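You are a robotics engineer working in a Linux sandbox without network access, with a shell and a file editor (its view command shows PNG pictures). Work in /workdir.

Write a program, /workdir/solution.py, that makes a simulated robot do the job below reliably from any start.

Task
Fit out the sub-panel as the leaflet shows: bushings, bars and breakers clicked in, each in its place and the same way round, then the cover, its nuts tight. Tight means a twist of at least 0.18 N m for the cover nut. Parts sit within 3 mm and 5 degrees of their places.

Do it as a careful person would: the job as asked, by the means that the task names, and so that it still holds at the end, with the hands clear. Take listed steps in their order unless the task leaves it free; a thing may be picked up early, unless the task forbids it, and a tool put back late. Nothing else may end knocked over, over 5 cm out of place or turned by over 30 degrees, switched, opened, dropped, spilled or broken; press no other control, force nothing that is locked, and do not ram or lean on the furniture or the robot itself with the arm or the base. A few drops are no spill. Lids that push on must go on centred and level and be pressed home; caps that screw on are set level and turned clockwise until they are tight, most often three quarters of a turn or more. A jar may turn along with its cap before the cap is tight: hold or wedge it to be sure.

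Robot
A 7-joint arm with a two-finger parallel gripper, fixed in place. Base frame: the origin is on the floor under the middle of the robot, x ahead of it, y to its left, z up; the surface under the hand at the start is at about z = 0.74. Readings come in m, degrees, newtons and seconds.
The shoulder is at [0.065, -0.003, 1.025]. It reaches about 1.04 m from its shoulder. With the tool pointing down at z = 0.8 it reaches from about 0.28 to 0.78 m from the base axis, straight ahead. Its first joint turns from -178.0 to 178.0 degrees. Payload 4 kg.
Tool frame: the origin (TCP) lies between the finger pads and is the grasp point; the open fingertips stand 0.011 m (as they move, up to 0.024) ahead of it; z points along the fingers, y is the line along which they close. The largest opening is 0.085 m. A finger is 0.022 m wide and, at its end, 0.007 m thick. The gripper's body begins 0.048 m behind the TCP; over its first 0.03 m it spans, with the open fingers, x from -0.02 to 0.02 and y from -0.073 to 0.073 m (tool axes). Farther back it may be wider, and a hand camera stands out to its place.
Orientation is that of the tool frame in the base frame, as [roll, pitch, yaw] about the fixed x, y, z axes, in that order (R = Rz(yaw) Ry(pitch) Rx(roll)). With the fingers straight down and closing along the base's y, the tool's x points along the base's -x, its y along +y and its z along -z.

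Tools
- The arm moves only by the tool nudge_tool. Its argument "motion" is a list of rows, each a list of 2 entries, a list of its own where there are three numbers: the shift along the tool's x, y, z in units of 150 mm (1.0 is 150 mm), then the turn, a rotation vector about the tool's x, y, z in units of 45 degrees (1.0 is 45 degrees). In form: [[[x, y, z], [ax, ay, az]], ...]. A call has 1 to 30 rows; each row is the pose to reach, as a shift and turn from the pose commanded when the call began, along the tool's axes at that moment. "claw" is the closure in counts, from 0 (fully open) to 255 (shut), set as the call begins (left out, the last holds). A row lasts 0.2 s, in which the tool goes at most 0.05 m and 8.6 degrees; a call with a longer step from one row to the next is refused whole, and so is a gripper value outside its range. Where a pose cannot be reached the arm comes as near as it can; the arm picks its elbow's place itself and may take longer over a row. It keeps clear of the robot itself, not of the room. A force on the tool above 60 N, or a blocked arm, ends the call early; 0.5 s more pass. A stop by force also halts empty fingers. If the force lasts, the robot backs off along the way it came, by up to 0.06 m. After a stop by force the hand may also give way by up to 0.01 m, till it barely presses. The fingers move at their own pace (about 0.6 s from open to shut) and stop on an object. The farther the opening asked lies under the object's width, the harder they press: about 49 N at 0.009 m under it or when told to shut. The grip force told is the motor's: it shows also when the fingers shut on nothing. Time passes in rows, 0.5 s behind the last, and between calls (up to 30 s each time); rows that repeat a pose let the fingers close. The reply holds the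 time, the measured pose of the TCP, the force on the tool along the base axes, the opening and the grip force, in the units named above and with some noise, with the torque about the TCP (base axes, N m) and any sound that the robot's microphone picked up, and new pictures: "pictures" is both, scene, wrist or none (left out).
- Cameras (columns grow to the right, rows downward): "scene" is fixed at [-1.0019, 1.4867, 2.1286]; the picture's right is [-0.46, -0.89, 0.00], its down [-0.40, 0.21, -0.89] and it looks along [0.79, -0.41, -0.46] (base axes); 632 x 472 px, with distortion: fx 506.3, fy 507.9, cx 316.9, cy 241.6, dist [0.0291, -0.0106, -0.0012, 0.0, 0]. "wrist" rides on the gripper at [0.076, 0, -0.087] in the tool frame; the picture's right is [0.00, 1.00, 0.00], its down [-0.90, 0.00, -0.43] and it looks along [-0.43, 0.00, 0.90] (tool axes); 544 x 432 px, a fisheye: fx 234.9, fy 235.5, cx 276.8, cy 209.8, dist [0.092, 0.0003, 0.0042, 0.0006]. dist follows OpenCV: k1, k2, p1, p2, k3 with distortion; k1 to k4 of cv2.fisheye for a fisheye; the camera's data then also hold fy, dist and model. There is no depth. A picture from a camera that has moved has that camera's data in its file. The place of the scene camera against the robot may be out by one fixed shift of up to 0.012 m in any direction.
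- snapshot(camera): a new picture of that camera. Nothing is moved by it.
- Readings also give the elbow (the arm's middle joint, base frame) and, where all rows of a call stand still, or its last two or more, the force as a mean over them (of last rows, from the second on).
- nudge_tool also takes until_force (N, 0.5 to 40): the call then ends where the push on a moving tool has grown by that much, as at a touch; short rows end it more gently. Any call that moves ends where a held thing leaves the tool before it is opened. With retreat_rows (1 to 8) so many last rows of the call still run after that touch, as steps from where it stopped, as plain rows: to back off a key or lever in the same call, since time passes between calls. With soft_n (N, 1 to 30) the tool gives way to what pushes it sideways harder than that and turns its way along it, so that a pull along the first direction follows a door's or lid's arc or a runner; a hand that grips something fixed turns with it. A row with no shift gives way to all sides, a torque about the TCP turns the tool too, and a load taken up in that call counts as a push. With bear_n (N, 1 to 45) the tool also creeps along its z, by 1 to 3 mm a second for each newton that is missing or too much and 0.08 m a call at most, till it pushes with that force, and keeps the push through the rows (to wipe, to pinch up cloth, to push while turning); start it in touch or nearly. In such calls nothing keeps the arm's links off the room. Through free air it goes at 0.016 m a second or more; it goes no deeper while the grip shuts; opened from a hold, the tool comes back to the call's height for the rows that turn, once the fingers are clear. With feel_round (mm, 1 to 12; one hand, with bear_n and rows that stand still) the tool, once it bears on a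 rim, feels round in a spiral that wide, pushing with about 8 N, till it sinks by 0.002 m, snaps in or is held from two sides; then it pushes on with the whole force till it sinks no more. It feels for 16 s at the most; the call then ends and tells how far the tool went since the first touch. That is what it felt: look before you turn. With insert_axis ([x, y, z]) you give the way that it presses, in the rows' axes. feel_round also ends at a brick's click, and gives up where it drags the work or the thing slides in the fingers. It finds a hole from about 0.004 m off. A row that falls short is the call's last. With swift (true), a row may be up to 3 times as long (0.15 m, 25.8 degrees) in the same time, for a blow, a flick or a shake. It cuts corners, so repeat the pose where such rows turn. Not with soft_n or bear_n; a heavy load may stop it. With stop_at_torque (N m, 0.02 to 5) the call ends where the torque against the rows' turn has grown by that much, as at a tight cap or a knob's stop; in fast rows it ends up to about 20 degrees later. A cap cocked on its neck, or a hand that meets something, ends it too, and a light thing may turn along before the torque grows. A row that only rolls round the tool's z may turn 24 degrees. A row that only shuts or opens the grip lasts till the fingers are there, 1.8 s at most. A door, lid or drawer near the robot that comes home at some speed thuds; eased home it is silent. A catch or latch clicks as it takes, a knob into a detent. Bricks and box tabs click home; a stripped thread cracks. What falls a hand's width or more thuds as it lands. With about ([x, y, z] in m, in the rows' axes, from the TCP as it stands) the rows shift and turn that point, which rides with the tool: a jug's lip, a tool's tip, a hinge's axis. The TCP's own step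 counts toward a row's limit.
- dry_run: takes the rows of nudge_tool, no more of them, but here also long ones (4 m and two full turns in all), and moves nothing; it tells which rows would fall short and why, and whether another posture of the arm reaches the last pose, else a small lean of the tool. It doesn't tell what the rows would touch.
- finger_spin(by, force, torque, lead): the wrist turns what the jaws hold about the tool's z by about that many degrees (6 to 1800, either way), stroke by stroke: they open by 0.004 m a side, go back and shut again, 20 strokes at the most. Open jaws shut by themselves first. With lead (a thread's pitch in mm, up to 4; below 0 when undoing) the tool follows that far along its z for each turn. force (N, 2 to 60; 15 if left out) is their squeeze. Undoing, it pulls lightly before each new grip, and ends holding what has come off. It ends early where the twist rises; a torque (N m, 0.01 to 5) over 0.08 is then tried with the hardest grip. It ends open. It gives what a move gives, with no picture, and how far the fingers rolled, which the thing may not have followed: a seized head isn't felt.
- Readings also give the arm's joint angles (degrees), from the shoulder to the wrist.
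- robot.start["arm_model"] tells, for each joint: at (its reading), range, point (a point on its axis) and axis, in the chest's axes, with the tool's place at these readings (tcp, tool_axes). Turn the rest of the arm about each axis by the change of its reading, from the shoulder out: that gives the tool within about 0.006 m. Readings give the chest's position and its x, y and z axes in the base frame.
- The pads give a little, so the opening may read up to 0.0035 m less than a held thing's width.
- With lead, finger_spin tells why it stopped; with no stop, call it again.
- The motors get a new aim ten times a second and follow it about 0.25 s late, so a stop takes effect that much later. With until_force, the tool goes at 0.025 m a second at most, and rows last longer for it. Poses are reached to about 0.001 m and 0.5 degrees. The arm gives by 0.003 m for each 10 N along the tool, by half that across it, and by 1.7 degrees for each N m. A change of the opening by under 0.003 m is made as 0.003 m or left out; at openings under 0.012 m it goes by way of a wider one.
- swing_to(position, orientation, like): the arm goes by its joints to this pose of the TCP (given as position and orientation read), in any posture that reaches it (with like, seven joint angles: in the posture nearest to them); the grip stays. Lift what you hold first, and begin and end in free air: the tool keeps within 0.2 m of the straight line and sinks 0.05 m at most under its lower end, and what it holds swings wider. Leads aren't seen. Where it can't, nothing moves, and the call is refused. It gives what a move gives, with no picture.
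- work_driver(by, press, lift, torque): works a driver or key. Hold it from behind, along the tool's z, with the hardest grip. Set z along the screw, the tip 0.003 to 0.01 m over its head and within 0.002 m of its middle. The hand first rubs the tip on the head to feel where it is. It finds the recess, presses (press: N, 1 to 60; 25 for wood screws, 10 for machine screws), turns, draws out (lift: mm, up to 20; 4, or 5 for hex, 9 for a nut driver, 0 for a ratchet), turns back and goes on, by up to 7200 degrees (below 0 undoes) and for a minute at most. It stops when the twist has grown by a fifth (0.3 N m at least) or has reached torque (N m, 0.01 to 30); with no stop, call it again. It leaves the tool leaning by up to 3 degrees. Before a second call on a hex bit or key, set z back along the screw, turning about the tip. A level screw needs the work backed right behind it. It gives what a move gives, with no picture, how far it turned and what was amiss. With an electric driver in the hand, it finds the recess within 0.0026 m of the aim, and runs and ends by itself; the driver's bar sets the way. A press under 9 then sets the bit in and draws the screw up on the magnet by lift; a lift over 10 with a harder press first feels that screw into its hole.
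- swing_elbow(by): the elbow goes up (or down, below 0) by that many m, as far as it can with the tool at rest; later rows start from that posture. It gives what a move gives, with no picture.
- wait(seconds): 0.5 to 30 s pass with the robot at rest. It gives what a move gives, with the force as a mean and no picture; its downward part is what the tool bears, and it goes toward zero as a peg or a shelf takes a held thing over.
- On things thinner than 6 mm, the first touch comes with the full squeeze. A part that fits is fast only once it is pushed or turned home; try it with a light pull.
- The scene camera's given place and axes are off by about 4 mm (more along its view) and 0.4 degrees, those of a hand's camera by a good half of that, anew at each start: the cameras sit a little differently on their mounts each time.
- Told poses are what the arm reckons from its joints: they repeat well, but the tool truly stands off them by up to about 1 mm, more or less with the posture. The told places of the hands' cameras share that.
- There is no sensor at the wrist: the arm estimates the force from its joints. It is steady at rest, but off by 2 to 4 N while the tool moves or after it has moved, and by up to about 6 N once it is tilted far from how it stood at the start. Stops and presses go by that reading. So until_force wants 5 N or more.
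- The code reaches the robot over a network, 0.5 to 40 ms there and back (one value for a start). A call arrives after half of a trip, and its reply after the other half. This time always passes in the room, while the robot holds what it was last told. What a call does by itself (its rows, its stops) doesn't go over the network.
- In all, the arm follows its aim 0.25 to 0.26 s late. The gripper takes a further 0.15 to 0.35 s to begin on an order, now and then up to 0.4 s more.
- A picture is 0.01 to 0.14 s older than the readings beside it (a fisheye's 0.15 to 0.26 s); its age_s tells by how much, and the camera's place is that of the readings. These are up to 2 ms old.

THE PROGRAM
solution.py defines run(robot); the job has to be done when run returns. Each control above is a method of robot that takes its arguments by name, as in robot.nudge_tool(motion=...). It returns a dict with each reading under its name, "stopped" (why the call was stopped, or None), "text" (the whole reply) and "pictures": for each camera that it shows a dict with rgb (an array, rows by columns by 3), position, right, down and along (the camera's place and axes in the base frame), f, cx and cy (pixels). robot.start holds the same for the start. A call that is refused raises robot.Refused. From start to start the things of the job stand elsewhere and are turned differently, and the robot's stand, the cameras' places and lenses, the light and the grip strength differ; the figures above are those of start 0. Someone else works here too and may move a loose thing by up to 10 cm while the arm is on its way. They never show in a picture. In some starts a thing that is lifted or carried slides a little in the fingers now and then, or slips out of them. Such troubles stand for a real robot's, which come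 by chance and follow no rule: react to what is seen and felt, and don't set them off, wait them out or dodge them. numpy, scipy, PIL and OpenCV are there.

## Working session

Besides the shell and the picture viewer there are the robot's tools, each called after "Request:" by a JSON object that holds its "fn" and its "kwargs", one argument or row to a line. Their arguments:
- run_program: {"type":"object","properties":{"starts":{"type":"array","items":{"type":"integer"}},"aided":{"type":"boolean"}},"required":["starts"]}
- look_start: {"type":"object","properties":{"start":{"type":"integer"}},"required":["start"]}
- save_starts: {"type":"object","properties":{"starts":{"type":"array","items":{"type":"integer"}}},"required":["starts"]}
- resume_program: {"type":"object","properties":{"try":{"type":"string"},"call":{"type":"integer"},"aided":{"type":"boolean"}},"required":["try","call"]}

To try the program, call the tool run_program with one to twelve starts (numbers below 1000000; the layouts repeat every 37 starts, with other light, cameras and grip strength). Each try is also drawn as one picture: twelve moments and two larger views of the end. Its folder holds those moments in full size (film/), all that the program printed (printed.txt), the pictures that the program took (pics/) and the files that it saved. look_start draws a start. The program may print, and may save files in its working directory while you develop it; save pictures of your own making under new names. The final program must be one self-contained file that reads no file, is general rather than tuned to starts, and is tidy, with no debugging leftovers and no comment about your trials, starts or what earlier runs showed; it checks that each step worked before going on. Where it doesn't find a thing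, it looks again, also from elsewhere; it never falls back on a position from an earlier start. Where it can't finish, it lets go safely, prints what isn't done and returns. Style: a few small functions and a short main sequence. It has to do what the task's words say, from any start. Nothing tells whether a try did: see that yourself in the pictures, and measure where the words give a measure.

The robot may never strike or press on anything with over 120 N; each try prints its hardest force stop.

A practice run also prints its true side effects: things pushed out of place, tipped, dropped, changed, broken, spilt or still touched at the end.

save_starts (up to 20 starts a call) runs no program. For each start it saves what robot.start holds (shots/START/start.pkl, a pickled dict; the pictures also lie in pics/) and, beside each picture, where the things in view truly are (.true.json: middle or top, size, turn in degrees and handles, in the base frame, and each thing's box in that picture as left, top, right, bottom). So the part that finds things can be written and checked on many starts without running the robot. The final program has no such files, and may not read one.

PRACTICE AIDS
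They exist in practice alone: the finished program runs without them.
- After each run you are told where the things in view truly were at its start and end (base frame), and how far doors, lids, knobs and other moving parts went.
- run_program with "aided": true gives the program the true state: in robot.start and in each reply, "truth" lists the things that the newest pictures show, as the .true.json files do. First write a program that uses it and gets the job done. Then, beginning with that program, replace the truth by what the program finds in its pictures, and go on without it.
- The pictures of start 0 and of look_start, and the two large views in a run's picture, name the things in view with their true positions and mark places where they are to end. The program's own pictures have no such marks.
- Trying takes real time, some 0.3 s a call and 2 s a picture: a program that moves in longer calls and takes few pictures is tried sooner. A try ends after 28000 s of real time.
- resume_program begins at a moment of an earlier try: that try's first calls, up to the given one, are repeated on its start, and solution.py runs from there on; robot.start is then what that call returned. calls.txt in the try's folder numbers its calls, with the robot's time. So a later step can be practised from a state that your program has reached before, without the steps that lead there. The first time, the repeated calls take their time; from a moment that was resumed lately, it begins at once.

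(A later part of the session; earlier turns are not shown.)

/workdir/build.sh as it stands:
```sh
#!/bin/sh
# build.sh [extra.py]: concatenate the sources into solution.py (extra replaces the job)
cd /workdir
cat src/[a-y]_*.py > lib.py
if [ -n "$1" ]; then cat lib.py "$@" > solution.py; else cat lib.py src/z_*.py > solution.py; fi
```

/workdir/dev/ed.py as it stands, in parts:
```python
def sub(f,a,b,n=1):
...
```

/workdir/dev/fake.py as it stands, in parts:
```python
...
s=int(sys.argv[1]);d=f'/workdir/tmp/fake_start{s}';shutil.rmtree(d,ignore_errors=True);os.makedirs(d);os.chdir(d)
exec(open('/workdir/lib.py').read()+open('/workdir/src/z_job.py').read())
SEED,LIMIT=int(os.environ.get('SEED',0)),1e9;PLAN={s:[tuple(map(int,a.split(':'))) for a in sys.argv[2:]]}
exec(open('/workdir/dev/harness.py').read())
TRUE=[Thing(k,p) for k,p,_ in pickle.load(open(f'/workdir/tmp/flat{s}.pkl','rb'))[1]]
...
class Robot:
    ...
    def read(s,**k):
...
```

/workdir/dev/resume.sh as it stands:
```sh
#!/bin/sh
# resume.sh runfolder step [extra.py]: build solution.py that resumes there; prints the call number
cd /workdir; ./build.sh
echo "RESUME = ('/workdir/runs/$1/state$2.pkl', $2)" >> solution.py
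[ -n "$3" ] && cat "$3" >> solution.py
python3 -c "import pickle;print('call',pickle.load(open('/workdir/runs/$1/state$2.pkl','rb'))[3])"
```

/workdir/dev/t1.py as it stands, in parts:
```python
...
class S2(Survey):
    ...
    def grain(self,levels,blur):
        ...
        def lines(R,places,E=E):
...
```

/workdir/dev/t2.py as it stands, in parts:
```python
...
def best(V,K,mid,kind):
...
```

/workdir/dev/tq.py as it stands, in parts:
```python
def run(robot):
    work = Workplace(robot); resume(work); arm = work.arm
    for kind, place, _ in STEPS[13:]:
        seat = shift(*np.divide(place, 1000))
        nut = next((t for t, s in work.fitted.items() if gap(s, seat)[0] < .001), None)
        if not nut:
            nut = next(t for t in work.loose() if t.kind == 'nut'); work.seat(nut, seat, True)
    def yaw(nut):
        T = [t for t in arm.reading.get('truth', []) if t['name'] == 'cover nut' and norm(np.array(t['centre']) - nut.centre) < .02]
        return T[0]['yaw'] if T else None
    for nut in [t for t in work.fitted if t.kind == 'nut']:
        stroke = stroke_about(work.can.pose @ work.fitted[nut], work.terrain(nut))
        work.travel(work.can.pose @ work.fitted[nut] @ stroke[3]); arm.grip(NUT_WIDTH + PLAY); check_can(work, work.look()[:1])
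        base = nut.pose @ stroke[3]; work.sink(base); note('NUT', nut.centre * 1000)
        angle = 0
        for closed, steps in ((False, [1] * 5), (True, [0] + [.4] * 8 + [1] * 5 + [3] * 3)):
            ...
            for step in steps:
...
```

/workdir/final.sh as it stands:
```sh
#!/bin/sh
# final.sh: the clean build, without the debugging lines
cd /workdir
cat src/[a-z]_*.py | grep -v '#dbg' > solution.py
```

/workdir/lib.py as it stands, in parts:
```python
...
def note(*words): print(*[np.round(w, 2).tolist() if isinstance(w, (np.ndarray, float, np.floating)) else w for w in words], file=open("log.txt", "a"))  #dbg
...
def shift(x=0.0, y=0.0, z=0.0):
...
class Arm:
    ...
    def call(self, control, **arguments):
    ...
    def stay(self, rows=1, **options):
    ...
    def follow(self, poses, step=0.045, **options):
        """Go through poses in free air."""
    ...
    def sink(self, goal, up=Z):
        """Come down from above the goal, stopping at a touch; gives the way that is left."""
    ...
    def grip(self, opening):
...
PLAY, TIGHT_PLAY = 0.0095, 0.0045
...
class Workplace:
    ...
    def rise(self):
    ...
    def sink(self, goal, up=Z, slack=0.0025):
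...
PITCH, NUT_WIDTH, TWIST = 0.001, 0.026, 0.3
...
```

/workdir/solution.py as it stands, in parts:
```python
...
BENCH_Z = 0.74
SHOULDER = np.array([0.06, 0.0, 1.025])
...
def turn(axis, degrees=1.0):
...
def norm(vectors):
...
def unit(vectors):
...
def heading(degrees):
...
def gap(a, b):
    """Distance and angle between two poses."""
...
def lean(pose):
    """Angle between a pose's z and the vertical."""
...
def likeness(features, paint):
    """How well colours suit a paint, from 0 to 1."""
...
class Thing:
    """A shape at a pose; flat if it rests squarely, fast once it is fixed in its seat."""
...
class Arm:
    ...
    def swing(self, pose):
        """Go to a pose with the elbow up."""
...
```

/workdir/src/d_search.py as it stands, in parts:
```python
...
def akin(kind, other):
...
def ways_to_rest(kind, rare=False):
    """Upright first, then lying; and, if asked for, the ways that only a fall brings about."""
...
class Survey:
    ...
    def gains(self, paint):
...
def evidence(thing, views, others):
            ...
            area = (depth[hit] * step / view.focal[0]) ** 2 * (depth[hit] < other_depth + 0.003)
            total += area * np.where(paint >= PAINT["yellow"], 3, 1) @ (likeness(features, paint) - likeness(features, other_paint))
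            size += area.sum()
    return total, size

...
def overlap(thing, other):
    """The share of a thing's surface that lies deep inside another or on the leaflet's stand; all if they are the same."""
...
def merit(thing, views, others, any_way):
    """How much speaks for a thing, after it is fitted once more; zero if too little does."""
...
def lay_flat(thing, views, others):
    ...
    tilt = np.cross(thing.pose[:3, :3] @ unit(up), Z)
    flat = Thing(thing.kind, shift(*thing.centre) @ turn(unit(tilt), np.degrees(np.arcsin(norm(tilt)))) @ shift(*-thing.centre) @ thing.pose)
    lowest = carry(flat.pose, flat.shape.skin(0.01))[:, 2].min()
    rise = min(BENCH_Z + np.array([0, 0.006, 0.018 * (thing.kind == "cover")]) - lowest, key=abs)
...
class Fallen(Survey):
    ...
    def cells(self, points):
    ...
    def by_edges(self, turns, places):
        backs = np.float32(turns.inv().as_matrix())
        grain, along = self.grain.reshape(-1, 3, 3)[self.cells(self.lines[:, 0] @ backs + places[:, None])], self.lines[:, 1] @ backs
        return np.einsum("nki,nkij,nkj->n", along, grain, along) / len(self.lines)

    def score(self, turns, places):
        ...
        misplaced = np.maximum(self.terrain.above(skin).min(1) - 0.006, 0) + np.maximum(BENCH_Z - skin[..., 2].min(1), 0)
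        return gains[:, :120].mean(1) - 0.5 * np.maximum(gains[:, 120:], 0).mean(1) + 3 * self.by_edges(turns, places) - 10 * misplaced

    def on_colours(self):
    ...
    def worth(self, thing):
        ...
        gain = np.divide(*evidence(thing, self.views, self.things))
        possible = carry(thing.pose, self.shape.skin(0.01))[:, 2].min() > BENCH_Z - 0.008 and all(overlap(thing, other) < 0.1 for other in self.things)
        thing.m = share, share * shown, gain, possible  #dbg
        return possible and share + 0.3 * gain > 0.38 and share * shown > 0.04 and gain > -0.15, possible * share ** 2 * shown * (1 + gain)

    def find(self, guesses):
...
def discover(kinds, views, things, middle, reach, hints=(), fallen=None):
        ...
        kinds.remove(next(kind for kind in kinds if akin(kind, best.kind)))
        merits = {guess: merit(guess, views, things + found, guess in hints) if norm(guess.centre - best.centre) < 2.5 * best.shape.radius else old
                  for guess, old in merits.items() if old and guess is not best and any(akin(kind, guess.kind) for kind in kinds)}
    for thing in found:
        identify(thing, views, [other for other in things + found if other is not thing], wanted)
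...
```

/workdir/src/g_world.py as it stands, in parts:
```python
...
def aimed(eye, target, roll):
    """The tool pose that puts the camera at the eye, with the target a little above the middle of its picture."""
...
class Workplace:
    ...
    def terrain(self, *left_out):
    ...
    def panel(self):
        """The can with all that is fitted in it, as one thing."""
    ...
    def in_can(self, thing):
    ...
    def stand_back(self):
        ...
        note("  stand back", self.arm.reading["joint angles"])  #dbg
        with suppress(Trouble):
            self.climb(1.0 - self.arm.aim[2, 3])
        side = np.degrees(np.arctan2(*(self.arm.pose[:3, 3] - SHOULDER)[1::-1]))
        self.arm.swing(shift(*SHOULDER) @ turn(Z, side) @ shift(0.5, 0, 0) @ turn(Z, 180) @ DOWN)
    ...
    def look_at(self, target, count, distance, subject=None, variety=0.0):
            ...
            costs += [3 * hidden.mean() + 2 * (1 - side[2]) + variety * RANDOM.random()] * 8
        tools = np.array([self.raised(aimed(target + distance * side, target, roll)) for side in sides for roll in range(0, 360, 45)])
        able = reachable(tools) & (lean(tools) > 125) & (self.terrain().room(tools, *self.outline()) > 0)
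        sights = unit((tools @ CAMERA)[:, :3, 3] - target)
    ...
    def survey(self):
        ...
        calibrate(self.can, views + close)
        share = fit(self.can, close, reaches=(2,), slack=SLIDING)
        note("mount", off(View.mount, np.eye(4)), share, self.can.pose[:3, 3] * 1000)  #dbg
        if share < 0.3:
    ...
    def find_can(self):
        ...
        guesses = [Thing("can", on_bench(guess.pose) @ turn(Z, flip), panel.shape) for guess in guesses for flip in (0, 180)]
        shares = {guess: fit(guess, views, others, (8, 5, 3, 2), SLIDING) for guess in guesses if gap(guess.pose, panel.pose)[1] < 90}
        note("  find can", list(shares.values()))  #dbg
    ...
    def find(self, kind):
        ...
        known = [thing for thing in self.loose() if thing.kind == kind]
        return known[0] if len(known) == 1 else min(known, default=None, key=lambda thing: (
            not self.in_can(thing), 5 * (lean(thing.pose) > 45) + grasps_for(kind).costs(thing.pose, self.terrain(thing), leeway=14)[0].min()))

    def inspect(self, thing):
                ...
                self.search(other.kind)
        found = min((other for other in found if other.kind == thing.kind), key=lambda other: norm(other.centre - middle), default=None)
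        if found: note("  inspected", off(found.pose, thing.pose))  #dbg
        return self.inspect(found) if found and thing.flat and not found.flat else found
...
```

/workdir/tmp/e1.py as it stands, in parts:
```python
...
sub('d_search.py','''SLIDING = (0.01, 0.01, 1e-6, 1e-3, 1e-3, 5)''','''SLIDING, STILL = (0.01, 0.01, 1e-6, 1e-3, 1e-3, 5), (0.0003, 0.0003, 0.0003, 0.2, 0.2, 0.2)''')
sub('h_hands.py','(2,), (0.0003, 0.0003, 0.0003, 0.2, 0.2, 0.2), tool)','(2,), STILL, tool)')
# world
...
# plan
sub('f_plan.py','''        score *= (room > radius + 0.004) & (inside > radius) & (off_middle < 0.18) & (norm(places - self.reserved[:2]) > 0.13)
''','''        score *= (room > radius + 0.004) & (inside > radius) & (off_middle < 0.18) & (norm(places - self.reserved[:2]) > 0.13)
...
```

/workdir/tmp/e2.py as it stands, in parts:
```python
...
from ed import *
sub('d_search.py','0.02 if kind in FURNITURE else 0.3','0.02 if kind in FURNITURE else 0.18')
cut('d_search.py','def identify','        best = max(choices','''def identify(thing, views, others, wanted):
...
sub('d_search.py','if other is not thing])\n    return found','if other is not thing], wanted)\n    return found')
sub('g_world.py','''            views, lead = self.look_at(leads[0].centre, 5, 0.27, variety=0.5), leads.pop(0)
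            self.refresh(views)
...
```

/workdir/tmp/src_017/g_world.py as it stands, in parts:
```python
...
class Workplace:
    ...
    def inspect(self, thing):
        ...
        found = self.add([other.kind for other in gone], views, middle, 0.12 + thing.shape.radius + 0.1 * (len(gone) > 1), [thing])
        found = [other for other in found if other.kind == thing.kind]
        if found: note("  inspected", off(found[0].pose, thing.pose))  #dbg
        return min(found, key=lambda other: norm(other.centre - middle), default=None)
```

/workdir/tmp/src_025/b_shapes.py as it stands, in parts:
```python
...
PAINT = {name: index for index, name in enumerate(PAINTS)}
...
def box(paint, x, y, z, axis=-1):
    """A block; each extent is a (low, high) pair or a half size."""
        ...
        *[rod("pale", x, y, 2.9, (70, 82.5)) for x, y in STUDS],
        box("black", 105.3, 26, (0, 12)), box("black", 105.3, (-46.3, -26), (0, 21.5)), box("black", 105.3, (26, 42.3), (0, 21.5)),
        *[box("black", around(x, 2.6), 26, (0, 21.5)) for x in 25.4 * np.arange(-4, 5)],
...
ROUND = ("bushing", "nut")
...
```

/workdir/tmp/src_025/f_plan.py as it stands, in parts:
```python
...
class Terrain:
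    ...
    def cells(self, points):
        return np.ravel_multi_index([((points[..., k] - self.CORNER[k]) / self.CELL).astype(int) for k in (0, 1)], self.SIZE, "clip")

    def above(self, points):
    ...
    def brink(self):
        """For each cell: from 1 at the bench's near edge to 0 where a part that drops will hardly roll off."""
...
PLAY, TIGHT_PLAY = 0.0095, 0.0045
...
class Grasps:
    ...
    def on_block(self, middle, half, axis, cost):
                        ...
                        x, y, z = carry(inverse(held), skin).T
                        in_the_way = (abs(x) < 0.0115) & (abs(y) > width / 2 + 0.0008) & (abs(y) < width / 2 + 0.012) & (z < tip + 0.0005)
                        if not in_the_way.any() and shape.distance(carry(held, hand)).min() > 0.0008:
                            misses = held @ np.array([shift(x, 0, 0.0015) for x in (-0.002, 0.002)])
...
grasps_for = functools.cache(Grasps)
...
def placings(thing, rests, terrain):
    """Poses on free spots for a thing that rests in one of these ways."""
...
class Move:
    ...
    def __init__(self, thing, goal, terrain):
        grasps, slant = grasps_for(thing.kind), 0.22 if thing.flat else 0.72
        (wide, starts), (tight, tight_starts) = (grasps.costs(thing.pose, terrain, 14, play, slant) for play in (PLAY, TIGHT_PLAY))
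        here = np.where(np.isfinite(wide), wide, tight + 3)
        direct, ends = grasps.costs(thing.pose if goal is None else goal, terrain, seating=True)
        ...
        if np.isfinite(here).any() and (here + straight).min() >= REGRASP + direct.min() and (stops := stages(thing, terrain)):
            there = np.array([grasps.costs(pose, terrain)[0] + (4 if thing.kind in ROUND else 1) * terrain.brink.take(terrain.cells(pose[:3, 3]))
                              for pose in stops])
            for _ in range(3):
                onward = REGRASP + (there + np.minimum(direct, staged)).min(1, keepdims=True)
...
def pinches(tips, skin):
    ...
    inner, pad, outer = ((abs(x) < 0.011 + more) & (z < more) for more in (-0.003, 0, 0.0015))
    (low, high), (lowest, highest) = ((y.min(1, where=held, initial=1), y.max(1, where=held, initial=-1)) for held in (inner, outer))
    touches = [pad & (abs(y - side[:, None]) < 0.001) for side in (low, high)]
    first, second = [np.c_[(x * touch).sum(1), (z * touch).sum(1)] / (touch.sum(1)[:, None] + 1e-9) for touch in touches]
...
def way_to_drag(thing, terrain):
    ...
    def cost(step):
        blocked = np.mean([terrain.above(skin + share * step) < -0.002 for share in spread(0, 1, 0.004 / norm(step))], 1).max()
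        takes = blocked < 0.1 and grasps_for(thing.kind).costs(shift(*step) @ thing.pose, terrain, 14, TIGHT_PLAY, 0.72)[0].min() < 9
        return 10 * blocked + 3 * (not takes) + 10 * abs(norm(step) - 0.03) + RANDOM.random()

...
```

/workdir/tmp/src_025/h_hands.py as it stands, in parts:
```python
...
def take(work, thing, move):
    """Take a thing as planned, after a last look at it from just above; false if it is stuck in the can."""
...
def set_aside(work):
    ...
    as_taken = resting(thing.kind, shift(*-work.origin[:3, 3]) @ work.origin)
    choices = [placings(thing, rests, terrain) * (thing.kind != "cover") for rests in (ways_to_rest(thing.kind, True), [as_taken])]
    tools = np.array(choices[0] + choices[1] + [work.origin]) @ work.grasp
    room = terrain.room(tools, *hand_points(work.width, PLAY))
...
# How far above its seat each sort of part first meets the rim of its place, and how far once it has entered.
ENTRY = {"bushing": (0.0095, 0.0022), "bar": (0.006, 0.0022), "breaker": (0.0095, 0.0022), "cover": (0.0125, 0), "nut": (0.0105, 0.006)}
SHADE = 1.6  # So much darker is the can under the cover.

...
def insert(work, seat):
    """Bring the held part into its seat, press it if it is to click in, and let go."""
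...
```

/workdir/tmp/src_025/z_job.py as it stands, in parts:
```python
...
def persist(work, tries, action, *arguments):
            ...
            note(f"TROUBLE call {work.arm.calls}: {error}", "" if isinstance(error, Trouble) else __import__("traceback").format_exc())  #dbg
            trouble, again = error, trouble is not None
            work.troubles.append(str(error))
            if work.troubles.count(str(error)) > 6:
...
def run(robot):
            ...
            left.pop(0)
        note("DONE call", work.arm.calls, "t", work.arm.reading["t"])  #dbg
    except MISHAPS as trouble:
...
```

Request:
{"fn": "resume_program", "kwargs": {
  "try": "025_start75",
  "call": 1085,
  "aided": true
}}

```text
start 75: the program ran to its end; ended at 2595 s after 116 calls; force stops 0; side effects: none; picture: runs/026_start75/film.png
truly, at the start (base frame, m): sub-panel can middle [0.608, 0.07, 0.781], turned -80.0 degrees; panel cover middle [0.557, 0.466, 0.769], turned 32.0 degrees; double breaker middle [0.508, -0.203, 0.787], turned -90.0 degrees; lighting breaker middle [0.618, -0.299, 0.787], turned -137.0 degrees; cover nut middle [0.395, 0.459, 0.753], turned -80.0 degrees; arc fault breaker middle [0.615, -0.121, 0.787], turned -90.0 degrees; outlet breaker middle [0.635, -0.395, 0.756], turned -90.0 degrees; lighting breaker middle [0.508, -0.127, 0.787], turned -90.0 degrees; cable bushing middle [0.412, -0.305, 0.764], turned -90.0 degrees; outlet breaker middle [0.615, -0.173, 0.787], turned -90.0 degrees; arc fault breaker middle [0.71, -0.231, 0.756], turned 0.0 degrees; ground bar middle [0.48, -0.303, 0.756], turned -90.0 degrees; neutral bar middle [0.436, -0.238, 0.752], turned 67.0 degrees; cable bushing middle [0.529, -0.394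, 0.753], turned 130.0 degrees; cable bushing middle [0.388, -0.251, 0.759], turned -8.0 degrees; cover nut middle [0.412, 0.352, 0.753], turned -135.0 degrees
truly, at the end (base frame, m): sub-panel can middle [0.607, 0.07, 0.781], turned -80.0 degrees; panel cover middle [0.607, 0.071, 0.821], turned -81.0 degrees; double breaker middle [0.594, 0.146, 0.793], turned -80.0 degrees; lighting breaker middle [0.614, 0.033, 0.793], turned -81.0 degrees; cover nut middle [0.717, -0.02, 0.819], turned 158.0 degrees; arc fault breaker middle [0.605, 0.083, 0.793], turned -80.0 degrees; outlet breaker middle [0.618, 0.008, 0.793], turned -80.0 degrees; lighting breaker middle [0.601, 0.108, 0.793], turned -81.0 degrees; outlet breaker middle [0.609, 0.058, 0.793], turned -80.0 degrees; arc fault breaker middle [0.622, -0.017, 0.793], turned -80.0 degrees; cover nut middle [0.534, -0.052, 0.819], turned -77.0 degrees; cover nut middle [0.497, 0.161, 0.819], turned -18.0 degrees; cover nut middle [0.68, 0.193, 0.819], turned 1.0 degrees; sub-panel leaflet middle [0.883, 0.127, 0.873], turned -98.0 degrees; breaker board middle [0.52, -0.225, 0.748], turned -90.0 degrees
```

```bash
cd /workdir; grep -a "NUT\|True\|False" runs/026_start75/log.txt | awk '/NUT/{print ""; print; next} {printf "%s%s/%s/%s/%s ", ($1=="True"?"":"o"), $2,$4,$6,$NF}'; echo; cat runs/026_start75/printed.txt | head
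```

```text
NUT [497.17, 161.17, 818.74]
o1/0.87/0.22/None o2/1.87/0.18/None o3/2.87/0.26/None o4/3.87/0.22/None o5/4.87/0.28/None 5/5.07/0.43/None 5.4/5.47/0.46/None 5.8/5.67/0.35/None 6.2/6.16/0.18/None 6.6/6.66/0.3/None 7.0/6.86/0.31/None 7.4/7.26/0.33/None 7.8/7.76/0.34/None 8.2/8.26/0.24/None 9.2/9.16/0.29/None 10.2/10.36/0.21/None 11.2/11.46/0.18/None 12.2/12.16/0.29/None 13.2/13.06/0.34/None 16.2/15.66/0.31/None 19.2/18.66/0.43/None 22.2/21.76/0.81/None 
NUT [680.58, 192.5, 819.56]
o1/0.95/0.29/None o2/1.95/0.21/None o3/2.95/0.26/None o4/3.95/0.3/None o5/5.25/0.3/None 5/5.15/0.53/None 5.4/5.05/0.4/None 5.8/5.35/0.34/None 6.2/6.05/0.38/None 6.6/6.35/0.41/None 7.0/6.65/0.56/None 7.4/7.05/0.28/None 7.8/7.35/0.52/None 8.2/7.75/0.44/None 9.2/8.95/0.61/None 10.2/9.85/0.51/None 11.2/10.75/0.56/None 12.2/11.95/0.26/None 13.2/12.75/0.46/None 16.2/16.05/0.37/None 19.2/18.95/0.46/None 22.2/22.35/0.51/None 
NUT [533.39, -51.65, 819.08]
o1/0.78/0.31/-74.0 o2/1.88/0.19/-74.0 o3/2.88/0.12/-74.0 o4/3.78/0.25/-74.0 o5/4.78/0.28/-74.0 5/4.98/0.29/-74.0 5.4/5.38/0.38/-74.0 5.8/5.68/0.43/-74.0 6.2/5.98/0.36/-74.0 6.6/6.38/0.32/-74.0 7.0/6.68/0.5/-74.0 7.4/7.08/0.52/-74.0 7.8/7.38/0.42/-74.0 8.2/7.68/0.65/-74.0 9.2/8.88/0.36/-74.0 10.2/9.58/0.56/-75.0 11.2/10.68/0.42/-75.0 12.2/11.58/0.75/-75.0 13.2/12.38/0.52/-76.0 16.2/15.48/0.46/-76.0 19.2/18.58/0.65/-77.0 22.2/21.88/0.29/-77.0 
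NUT [716.77, -20.2, 819.67]
o1/1.14/0.25/160.0 o2/2.14/0.26/160.0 o3/3.14/0.12/160.0 o4/4.04/0.17/160.0 o5/5.04/0.03/160.0 5/5.24/0.07/160.0 5.4/5.34/0.14/160.0 5.8/5.84/0.07/160.0 6.2/6.44/0.19/160.0 6.6/6.54/0.05/160.0 7.0/7.14/0.13/160.0 7.4/7.34/0.31/160.0 7.8/7.94/0.23/160.0 8.2/8.24/0.19/160.0 9.2/9.34/0.3/160.0 10.2/10.04/0.32/160.0 11.2/10.94/0.3/160.0 12.2/11.84/0.29/160.0 13.2/12.84/0.34/160.0 16.2/15.84/0.48/159.0 19.2/18.44/0.52/159.0 22.2/21.64/0.68/158.0 
```

```bash
cd /workdir; python3 - <<'E'
s=open('dev/tq.py').read()
i=s.index("        angle = 0")
s=s[:i]+'''        def seen():
            arm.stay(pictures='both')
            if yaw(nut) is None:
                arm.follow([shift(z=.05) @ base]); arm.stay(pictures='both'); y = yaw(nut); work.sink(base); return y
            return yaw(nut)
        note(' start', seen())
        for tq in (0.18, 0.24, 0.3, 0.45):
            arm.call(robot.finger_spin, by=40, force=49, torque=tq, lead=1); text = arm.reading['text']; arm.aim = arm.pose
            arm.grip(NUT_WIDTH + PLAY); arm.follow([base])
            note(' tq', tq, 'yaw', seen(), '|', [l for l in text.split('\\n') if 'twist' in l or 'roll' in l or 'stop' in l])
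        work.rise()
'''
open('dev/tq2.py','w').write(s)
E
dev/resume.sh 025_start75 16 dev/tq2.py
```

```text
call 984
```

Request:
{"fn": "resume_program", "kwargs": {
  "try": "025_start75",
  "call": 1085,
  "aided": true
}}

```text
start 75: the program ran to its end; ended at 2703 s after 88 calls; force stops 0; side effects: none; picture: runs/027_start75/film.png
truly, at the start (base frame, m): sub-panel can middle [0.608, 0.07, 0.781], turned -80.0 degrees; panel cover middle [0.557, 0.466, 0.769], turned 32.0 degrees; double breaker middle [0.508, -0.203, 0.787], turned -90.0 degrees; lighting breaker middle [0.618, -0.299, 0.787], turned -137.0 degrees; cover nut middle [0.395, 0.459, 0.753], turned -80.0 degrees; arc fault breaker middle [0.615, -0.121, 0.787], turned -90.0 degrees; outlet breaker middle [0.635, -0.395, 0.756], turned -90.0 degrees; lighting breaker middle [0.508, -0.127, 0.787], turned -90.0 degrees; cable bushing middle [0.412, -0.305, 0.764], turned -90.0 degrees; outlet breaker middle [0.615, -0.173, 0.787], turned -90.0 degrees; arc fault breaker middle [0.71, -0.231, 0.756], turned 0.0 degrees; ground bar middle [0.48, -0.303, 0.756], turned -90.0 degrees; neutral bar middle [0.436, -0.238, 0.752], turned 67.0 degrees; cable bushing middle [0.529, -0.394, 0.753], turned 130.0 degrees; cable bushing middle [0.388, -0.251, 0.759], turned -8.0 degrees; cover nut middle [0.412, 0.352, 0.753], turned -135.0 degrees
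truly, at the end (base frame, m): sub-panel can middle [0.607, 0.07, 0.781], turned -80.0 degrees; panel cover middle [0.607, 0.071, 0.821], turned -80.0 degrees; double breaker middle [0.594, 0.145, 0.793], turned -80.0 degrees; lighting breaker middle [0.614, 0.033, 0.793], turned -81.0 degrees; cover nut middle [0.717, -0.02, 0.819], turned 160.0 degrees; arc fault breaker middle [0.605, 0.083, 0.793], turned -80.0 degrees; outlet breaker middle [0.618, 0.008, 0.793], turned -80.0 degrees; lighting breaker middle [0.601, 0.108, 0.793], turned -81.0 degrees; outlet breaker middle [0.609, 0.058, 0.793], turned -80.0 degrees; arc fault breaker middle [0.622, -0.017, 0.793], turned -80.0 degrees; cover nut middle [0.534, -0.052, 0.819], turned -71.0 degrees; cover nut middle [0.497, 0.161, 0.819], turned -22.0 degrees; cover nut middle [0.68, 0.193, 0.819], turned -3.0 degrees; sub-panel leaflet middle [0.883, 0.127, 0.873], turned -98.0 degrees; breaker board middle [0.52, -0.225, 0.748], turned -90.0 degrees
```

```bash
cd /workdir; grep -a "NUT\| tq \| start\|TROUBLE" runs/027_start75/log.txt | cut -c1-260; cat runs/027_start75/printed.txt | head
```

```text
NUT [497.18, 161.16, 818.7]
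 start -14.0
 tq 0.18 yaw -7.0 | ['fingers rolled: 0.0', 'stopped: the twist at the wrist rose to the torque asked for']
 tq 0.24 yaw -5.0 | ['fingers rolled: 1.0', 'stopped: the twist at the wrist rose to the torque asked for']
 tq 0.3 yaw -9.0 | ['fingers rolled: 1.0', 'stopped: the twist at the wrist rose to the torque asked for']
 tq 0.45 yaw -23.0 | ['fingers rolled: 40.0']
NUT [680.6, 192.51, 819.51]
 start 5.0
 tq 0.18 yaw 1.0 | ['fingers rolled: 0.0', 'stopped: the twist at the wrist rose to the torque asked for']
 tq 0.24 yaw 0.0 | ['fingers rolled: 0.0', 'stopped: the twist at the wrist rose to the torque asked for']
 tq 0.3 yaw -2.0 | ['fingers rolled: 1.0', 'stopped: the twist at the wrist rose to the torque asked for']
 tq 0.45 yaw -3.0 | ['fingers rolled: 1.0', 'stopped: the twist at the wrist rose to the torque asked for']
NUT [533.66, -51.61, 819.15]
 start -74.0
 tq 0.18 yaw -72.0 | ['fingers rolled: 2.0', 'stopped: the twist at the wrist rose to the torque asked for']
 tq 0.24 yaw -72.0 | ['fingers rolled: 2.0', 'stopped: the twist at the wrist rose to the torque asked for']
 tq 0.3 yaw -71.0 | ['fingers rolled: 1.0', 'stopped: the twist at the wrist rose to the torque asked for']
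 tq 0.45 yaw -71.0 | ['fingers rolled: 1.0', 'stopped: the twist at the wrist rose to the torque asked for']
NUT [717.14, -20.1, 819.62]
 start 160.0
 tq 0.18 yaw 160.0 | ['fingers rolled: 0.0', 'stopped: the twist at the wrist rose to the torque asked for']
 tq 0.24 yaw 160.0 | ['fingers rolled: 1.0', 'stopped: the twist at the wrist rose to the torque asked for']
 tq 0.3 yaw 161.0 | ['fingers rolled: 1.0', 'stopped: the twist at the wrist rose to the torque asked for']
 tq 0.45 yaw 160.0 | ['fingers rolled: 1.0', 'stopped: the twist at the wrist rose to the torque asked for']
```

```bash
cd /workdir; cat > tmp/e3.py <<'E'
import sys;sys.path.insert(0,'/workdir/dev')
from ed import *
sub('b_shapes.py','box("black", 105.3, (-46.3, -26), (0, 21.5)), box("black", 105.3, (26, 42.3), (0, 21.5)),','*[box("black", 105.3, y, (0, 21.5)) for y in ((-46.3, -26), (26, 42.3))],')
sub('d_search.py','''            total += area * np.where(paint >= PAINT["yellow"], 3, 1) @ (likeness(features, paint) - likeness(features, other_paint))
''','''            weights = area * np.where(paint >= PAINT["yellow"], 3, 1)
            total += weights @ (likeness(features, paint) - likeness(features, other_paint))
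''')
sub('d_search.py','''    flat = Thing(thing.kind, shift(*thing.centre) @ turn(unit(tilt), np.degrees(np.arcsin(norm(tilt)))) @ shift(*-thing.centre) @ thing.pose)
''','''    righting = shift(*thing.centre) @ turn(unit(tilt), np.degrees(np.arcsin(norm(tilt)))) @ shift(*-thing.centre)
    flat = Thing(thing.kind, righting @ thing.pose)
''')
sub('d_search.py','''        grain, along = self.grain.reshape(-1, 3, 3)[self.cells(self.lines[:, 0] @ backs + places[:, None])], self.lines[:, 1] @ backs
''','''        grain = self.grain.reshape(-1, 3, 3)[self.cells(self.lines[:, 0] @ backs + places[:, None])]
        along = self.lines[:, 1] @ backs
''')
sub('d_search.py','''        return gains[:, :120].mean(1) - 0.5 * np.maximum(gains[:, 120:], 0).mean(1) + 3 * self.by_edges(turns, places) - 10 * misplaced
''','''        by_colours = gains[:, :120].mean(1) - 0.5 * np.maximum(gains[:, 120:], 0).mean(1)
        return by_colours + 3 * self.by_edges(turns, places) - 10 * misplaced
''')
sub('d_search.py','''> BENCH_Z - 0.008 and all(overlap(thing, other) < 0.1 for other in self.things)
''','''> BENCH_Z - 0.008
        possible &= all(overlap(thing, other) < 0.1 for other in self.things)
''')
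sub('d_search.py','''        return possible and share + 0.3 * gain > 0.38 and share * shown > 0.04 and gain > -0.15, possible * share ** 2 * shown * (1 + gain)
''','''        sound = possible and share + 0.3 * gain > 0.38 and share * shown > 0.04 and gain > -0.15
        return sound, possible * share ** 2 * shown * (1 + gain)
''')
sub('d_search.py','''        merits = {guess: merit(guess, views, things + found, guess in hints) if norm(guess.centre - best.centre) < 2.5 * best.shape.radius else old
                  for guess, old in merits.items() if old and guess is not best and any(akin(kind, guess.kind) for kind in kinds)}
''','''        merits = {guess: old for guess, old in merits.items()
                  if old and guess is not best and any(akin(kind, guess.kind) for kind in kinds)}
        for guess in merits:
            if norm(guess.centre - best.centre) < 2.5 * best.shape.radius:
                merits[guess] = merit(guess, views, things + found, guess in hints)
''')
sub('f_plan.py','''        return np.ravel_multi_index([((points[..., k] - self.CORNER[k]) / self.CELL).astype(int) for k in (0, 1)], self.SIZE, "clip")
''','''        indices = [((points[..., k] - self.CORNER[k]) / self.CELL).astype(int) for k in (0, 1)]
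        return np.ravel_multi_index(indices, self.SIZE, "clip")
''')
sub('f_plan.py','''                        in_the_way = (abs(x) < 0.0115) & (abs(y) > width / 2 + 0.0008) & (abs(y) < width / 2 + 0.012) & (z < tip + 0.0005)
''','''                        beside = abs(y) - width / 2
                        in_the_way = (abs(x) < 0.0115) & (beside > 0.0008) & (beside < 0.012) & (z < tip + 0.0005)
''')
sub('f_plan.py','''        (wide, starts), (tight, tight_starts) = (grasps.costs(thing.pose, terrain, 14, play, slant) for play in (PLAY, TIGHT_PLAY))
''','''        wide, starts = grasps.costs(thing.pose, terrain, 14, PLAY, slant)
        tight, tight_starts = grasps.costs(thing.pose, terrain, 14, TIGHT_PLAY, slant)
''')
sub('f_plan.py','''            there = np.array([grasps.costs(pose, terrain)[0] + (4 if thing.kind in ROUND else 1) * terrain.brink.take(terrain.cells(pose[:3, 3]))
                              for pose in stops])
''','''            risks = (4 if thing.kind in ROUND else 1) * terrain.brink.take(terrain.cells(np.array(stops)[:, :3, 3]))
            there = np.array([grasps.costs(pose, terrain)[0] for pose in stops]) + risks[:, None]
''')
sub('f_plan.py','''    (low, high), (lowest, highest) = ((y.min(1, where=held, initial=1), y.max(1, where=held, initial=-1)) for held in (inner, outer))
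''','''    low, lowest = (y.min(1, where=held, initial=1) for held in (inner, outer))
    high, highest = (y.max(1, where=held, initial=-1) for held in (inner, outer))
''')
sub('f_plan.py','''        takes = blocked < 0.1 and grasps_for(thing.kind).costs(shift(*step) @ thing.pose, terrain, 14, TIGHT_PLAY, 0.72)[0].min() < 9
''','''        moved = shift(*step) @ thing.pose
        takes = blocked < 0.1 and grasps_for(thing.kind).costs(moved, terrain, 14, TIGHT_PLAY, 0.72)[0].min() < 9
''')
sub('g_world.py','''target, roll)) for side in sides for roll in range(0, 360, 45)])''','''target, roll))
                          for side in sides for roll in range(0, 360, 45)])''')
sub('g_world.py','''            with suppress(Trouble):
                arm.swing(aimed(SHOULDER + 0.54 * heading(side) + 0.195 * Z, SHOULDER + 0.66 * heading(side) - 0.285 * Z, side + 180))
''','''            eye, target = SHOULDER + 0.54 * heading(side) + 0.195 * Z, SHOULDER + 0.66 * heading(side) - 0.285 * Z
            with suppress(Trouble):
                arm.swing(aimed(eye, target, side + 180))
''')
sub('g_world.py','''SLIDING) for guess in guesses if gap(guess.pose, panel.pose)[1] < 90}''','''SLIDING)
                  for guess in guesses if gap(guess.pose, panel.pose)[1] < 90}''')
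sub('g_world.py','''        return known[0] if len(known) == 1 else min(known, default=None, key=lambda thing: (
            not self.in_can(thing), 5 * (lean(thing.pose) > 45) + grasps_for(kind).costs(thing.pose, self.terrain(thing), leeway=14)[0].min()))
''','''        return known[0] if len(known) == 1 else min(known, default=None, key=self.awkwardness)

    def awkwardness(self, thing):
        """Things that lie loose in the can come first, then those that stand upright and free."""
        costs = grasps_for(thing.kind).costs(thing.pose, self.terrain(thing), leeway=14)[0]
        return not self.in_can(thing), 5 * (lean(thing.pose) > 45) + costs.min()
''')
sub('g_world.py','''        found = min((other for other in found if other.kind == thing.kind), key=lambda other: norm(other.centre - middle), default=None)
''','''        found = [other for other in found if other.kind == thing.kind]
        found = min(found, default=None, key=lambda other: norm(other.centre - middle))
''')
sub('h_hands.py','''    choices = [placings(thing, rests, terrain) * (thing.kind != "cover") for rests in (ways_to_rest(thing.kind, True), [as_taken])]
''','''    choices = [placings(thing, rests, terrain) if thing.kind != "cover" else []
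               for rests in (ways_to_rest(thing.kind, True), [as_taken])]
''')
sub('h_hands.py','''"breaker": (0.0095, 0.0022), "cover"''','''"breaker": (0.0095, 0.0022),
         "cover"''')
sub('z_job.py','''            trouble, again = error, trouble is not None
''','''            print(f"Mishap: {error}.")
            trouble, again = error, trouble is not None
''')
sub('z_job.py','''        note("DONE call"''','''        print("All parts are fitted and the nuts are tight.")
        note("DONE call"''')
E
python3 tmp/e3.py; ./build.sh; (OMP_NUM_THREADS=1 timeout 500 python3 dev/fake.py 9 5:1 0:1 > tmp/f.log 2>&1 & OMP_NUM_THREADS=1 timeout 500 python3 dev/fake.py 14 3:1 7:1 > tmp/f2.log 2>&1; wait); W=100 dev/brief.sh tmp/fake_start9/log.txt tmp/fake_start14/log.txt| head -30; tail -5 tmp/f.log tmp/f2.log; ./final.sh; python3 dev/lint.py; grep -n "#" solution.py | grep -v "# ------" | cut -c1-150
```

```text
tmp/fake_start9/log.txt:DROP any double breaker call 15 [-87.0, -269.0, 127.0] 
tmp/fake_start9/log.txt:OK 5 real 46 cpu 46
tmp/fake_start9/log.txt:DROP any bushing call 86 [-35.0, -491.0, 55.0] snap
tmp/fake_start9/log.txt:OK 0 real 90 cpu 90
tmp/fake_start14/log.txt:DROP any ground bar call 15 [259.0, -152.0, 114.0] 
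tmp/fake_start14/log.txt:OK 3 real 32 cpu 32
tmp/fake_start14/log.txt:DROP sink arc fault breaker call 103 [-6.0, 0.0, 121.0] snap
tmp/fake_start14/log.txt:OK 7 real 82 cpu 82
unused local edge_scores score
unused local colour_scores score
unused consts []
undefined set()
long lines 0 130
blank runs []
longest funcs [(33, 'discover'), (27, 'take'), (27, 'on_block'), (26, 'recover'), (23, 'survey'), (22, 'cast')]
103:# Mean and spread of each paint: log brightness, red minus green, green minus blue (see colour_features).
1184:# Where each sort of thing can be taken: a block in millimetres, the axis along which the fingers close, and a cost.
1473:    # ---- moving
1534:    # ---- looking
1810:# How far above its seat each sort of part first meets the rim of its place, and how far once it has entered.
1813:SHADE = 1.6  # So much darker is the can under the cover.
1991:# The leaflet's steps: what goes where, in millimetres in the can's frame, and what makes it fast.tail: option used in invalid context -- 5
```

```bash
cd /workdir && cp -r src tmp/src_028 && ./final.sh && python3 dev/lint.py; wc solution.py; ls runs | tail -3; grep -n "dbg\|open(" solution.py | head
```

```text
unused local edge_scores score
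unused local colour_scores score
unused consts []
undefined set()
long lines 0 130
blank runs []
longest funcs [(33, 'discover'), (27, 'take'), (27, 'on_block'), (26, 'recover'), (23, 'survey'), (22, 'cast')]
  2134  13329 109430 solution.py
025_start81
026_start75
027_start75
```

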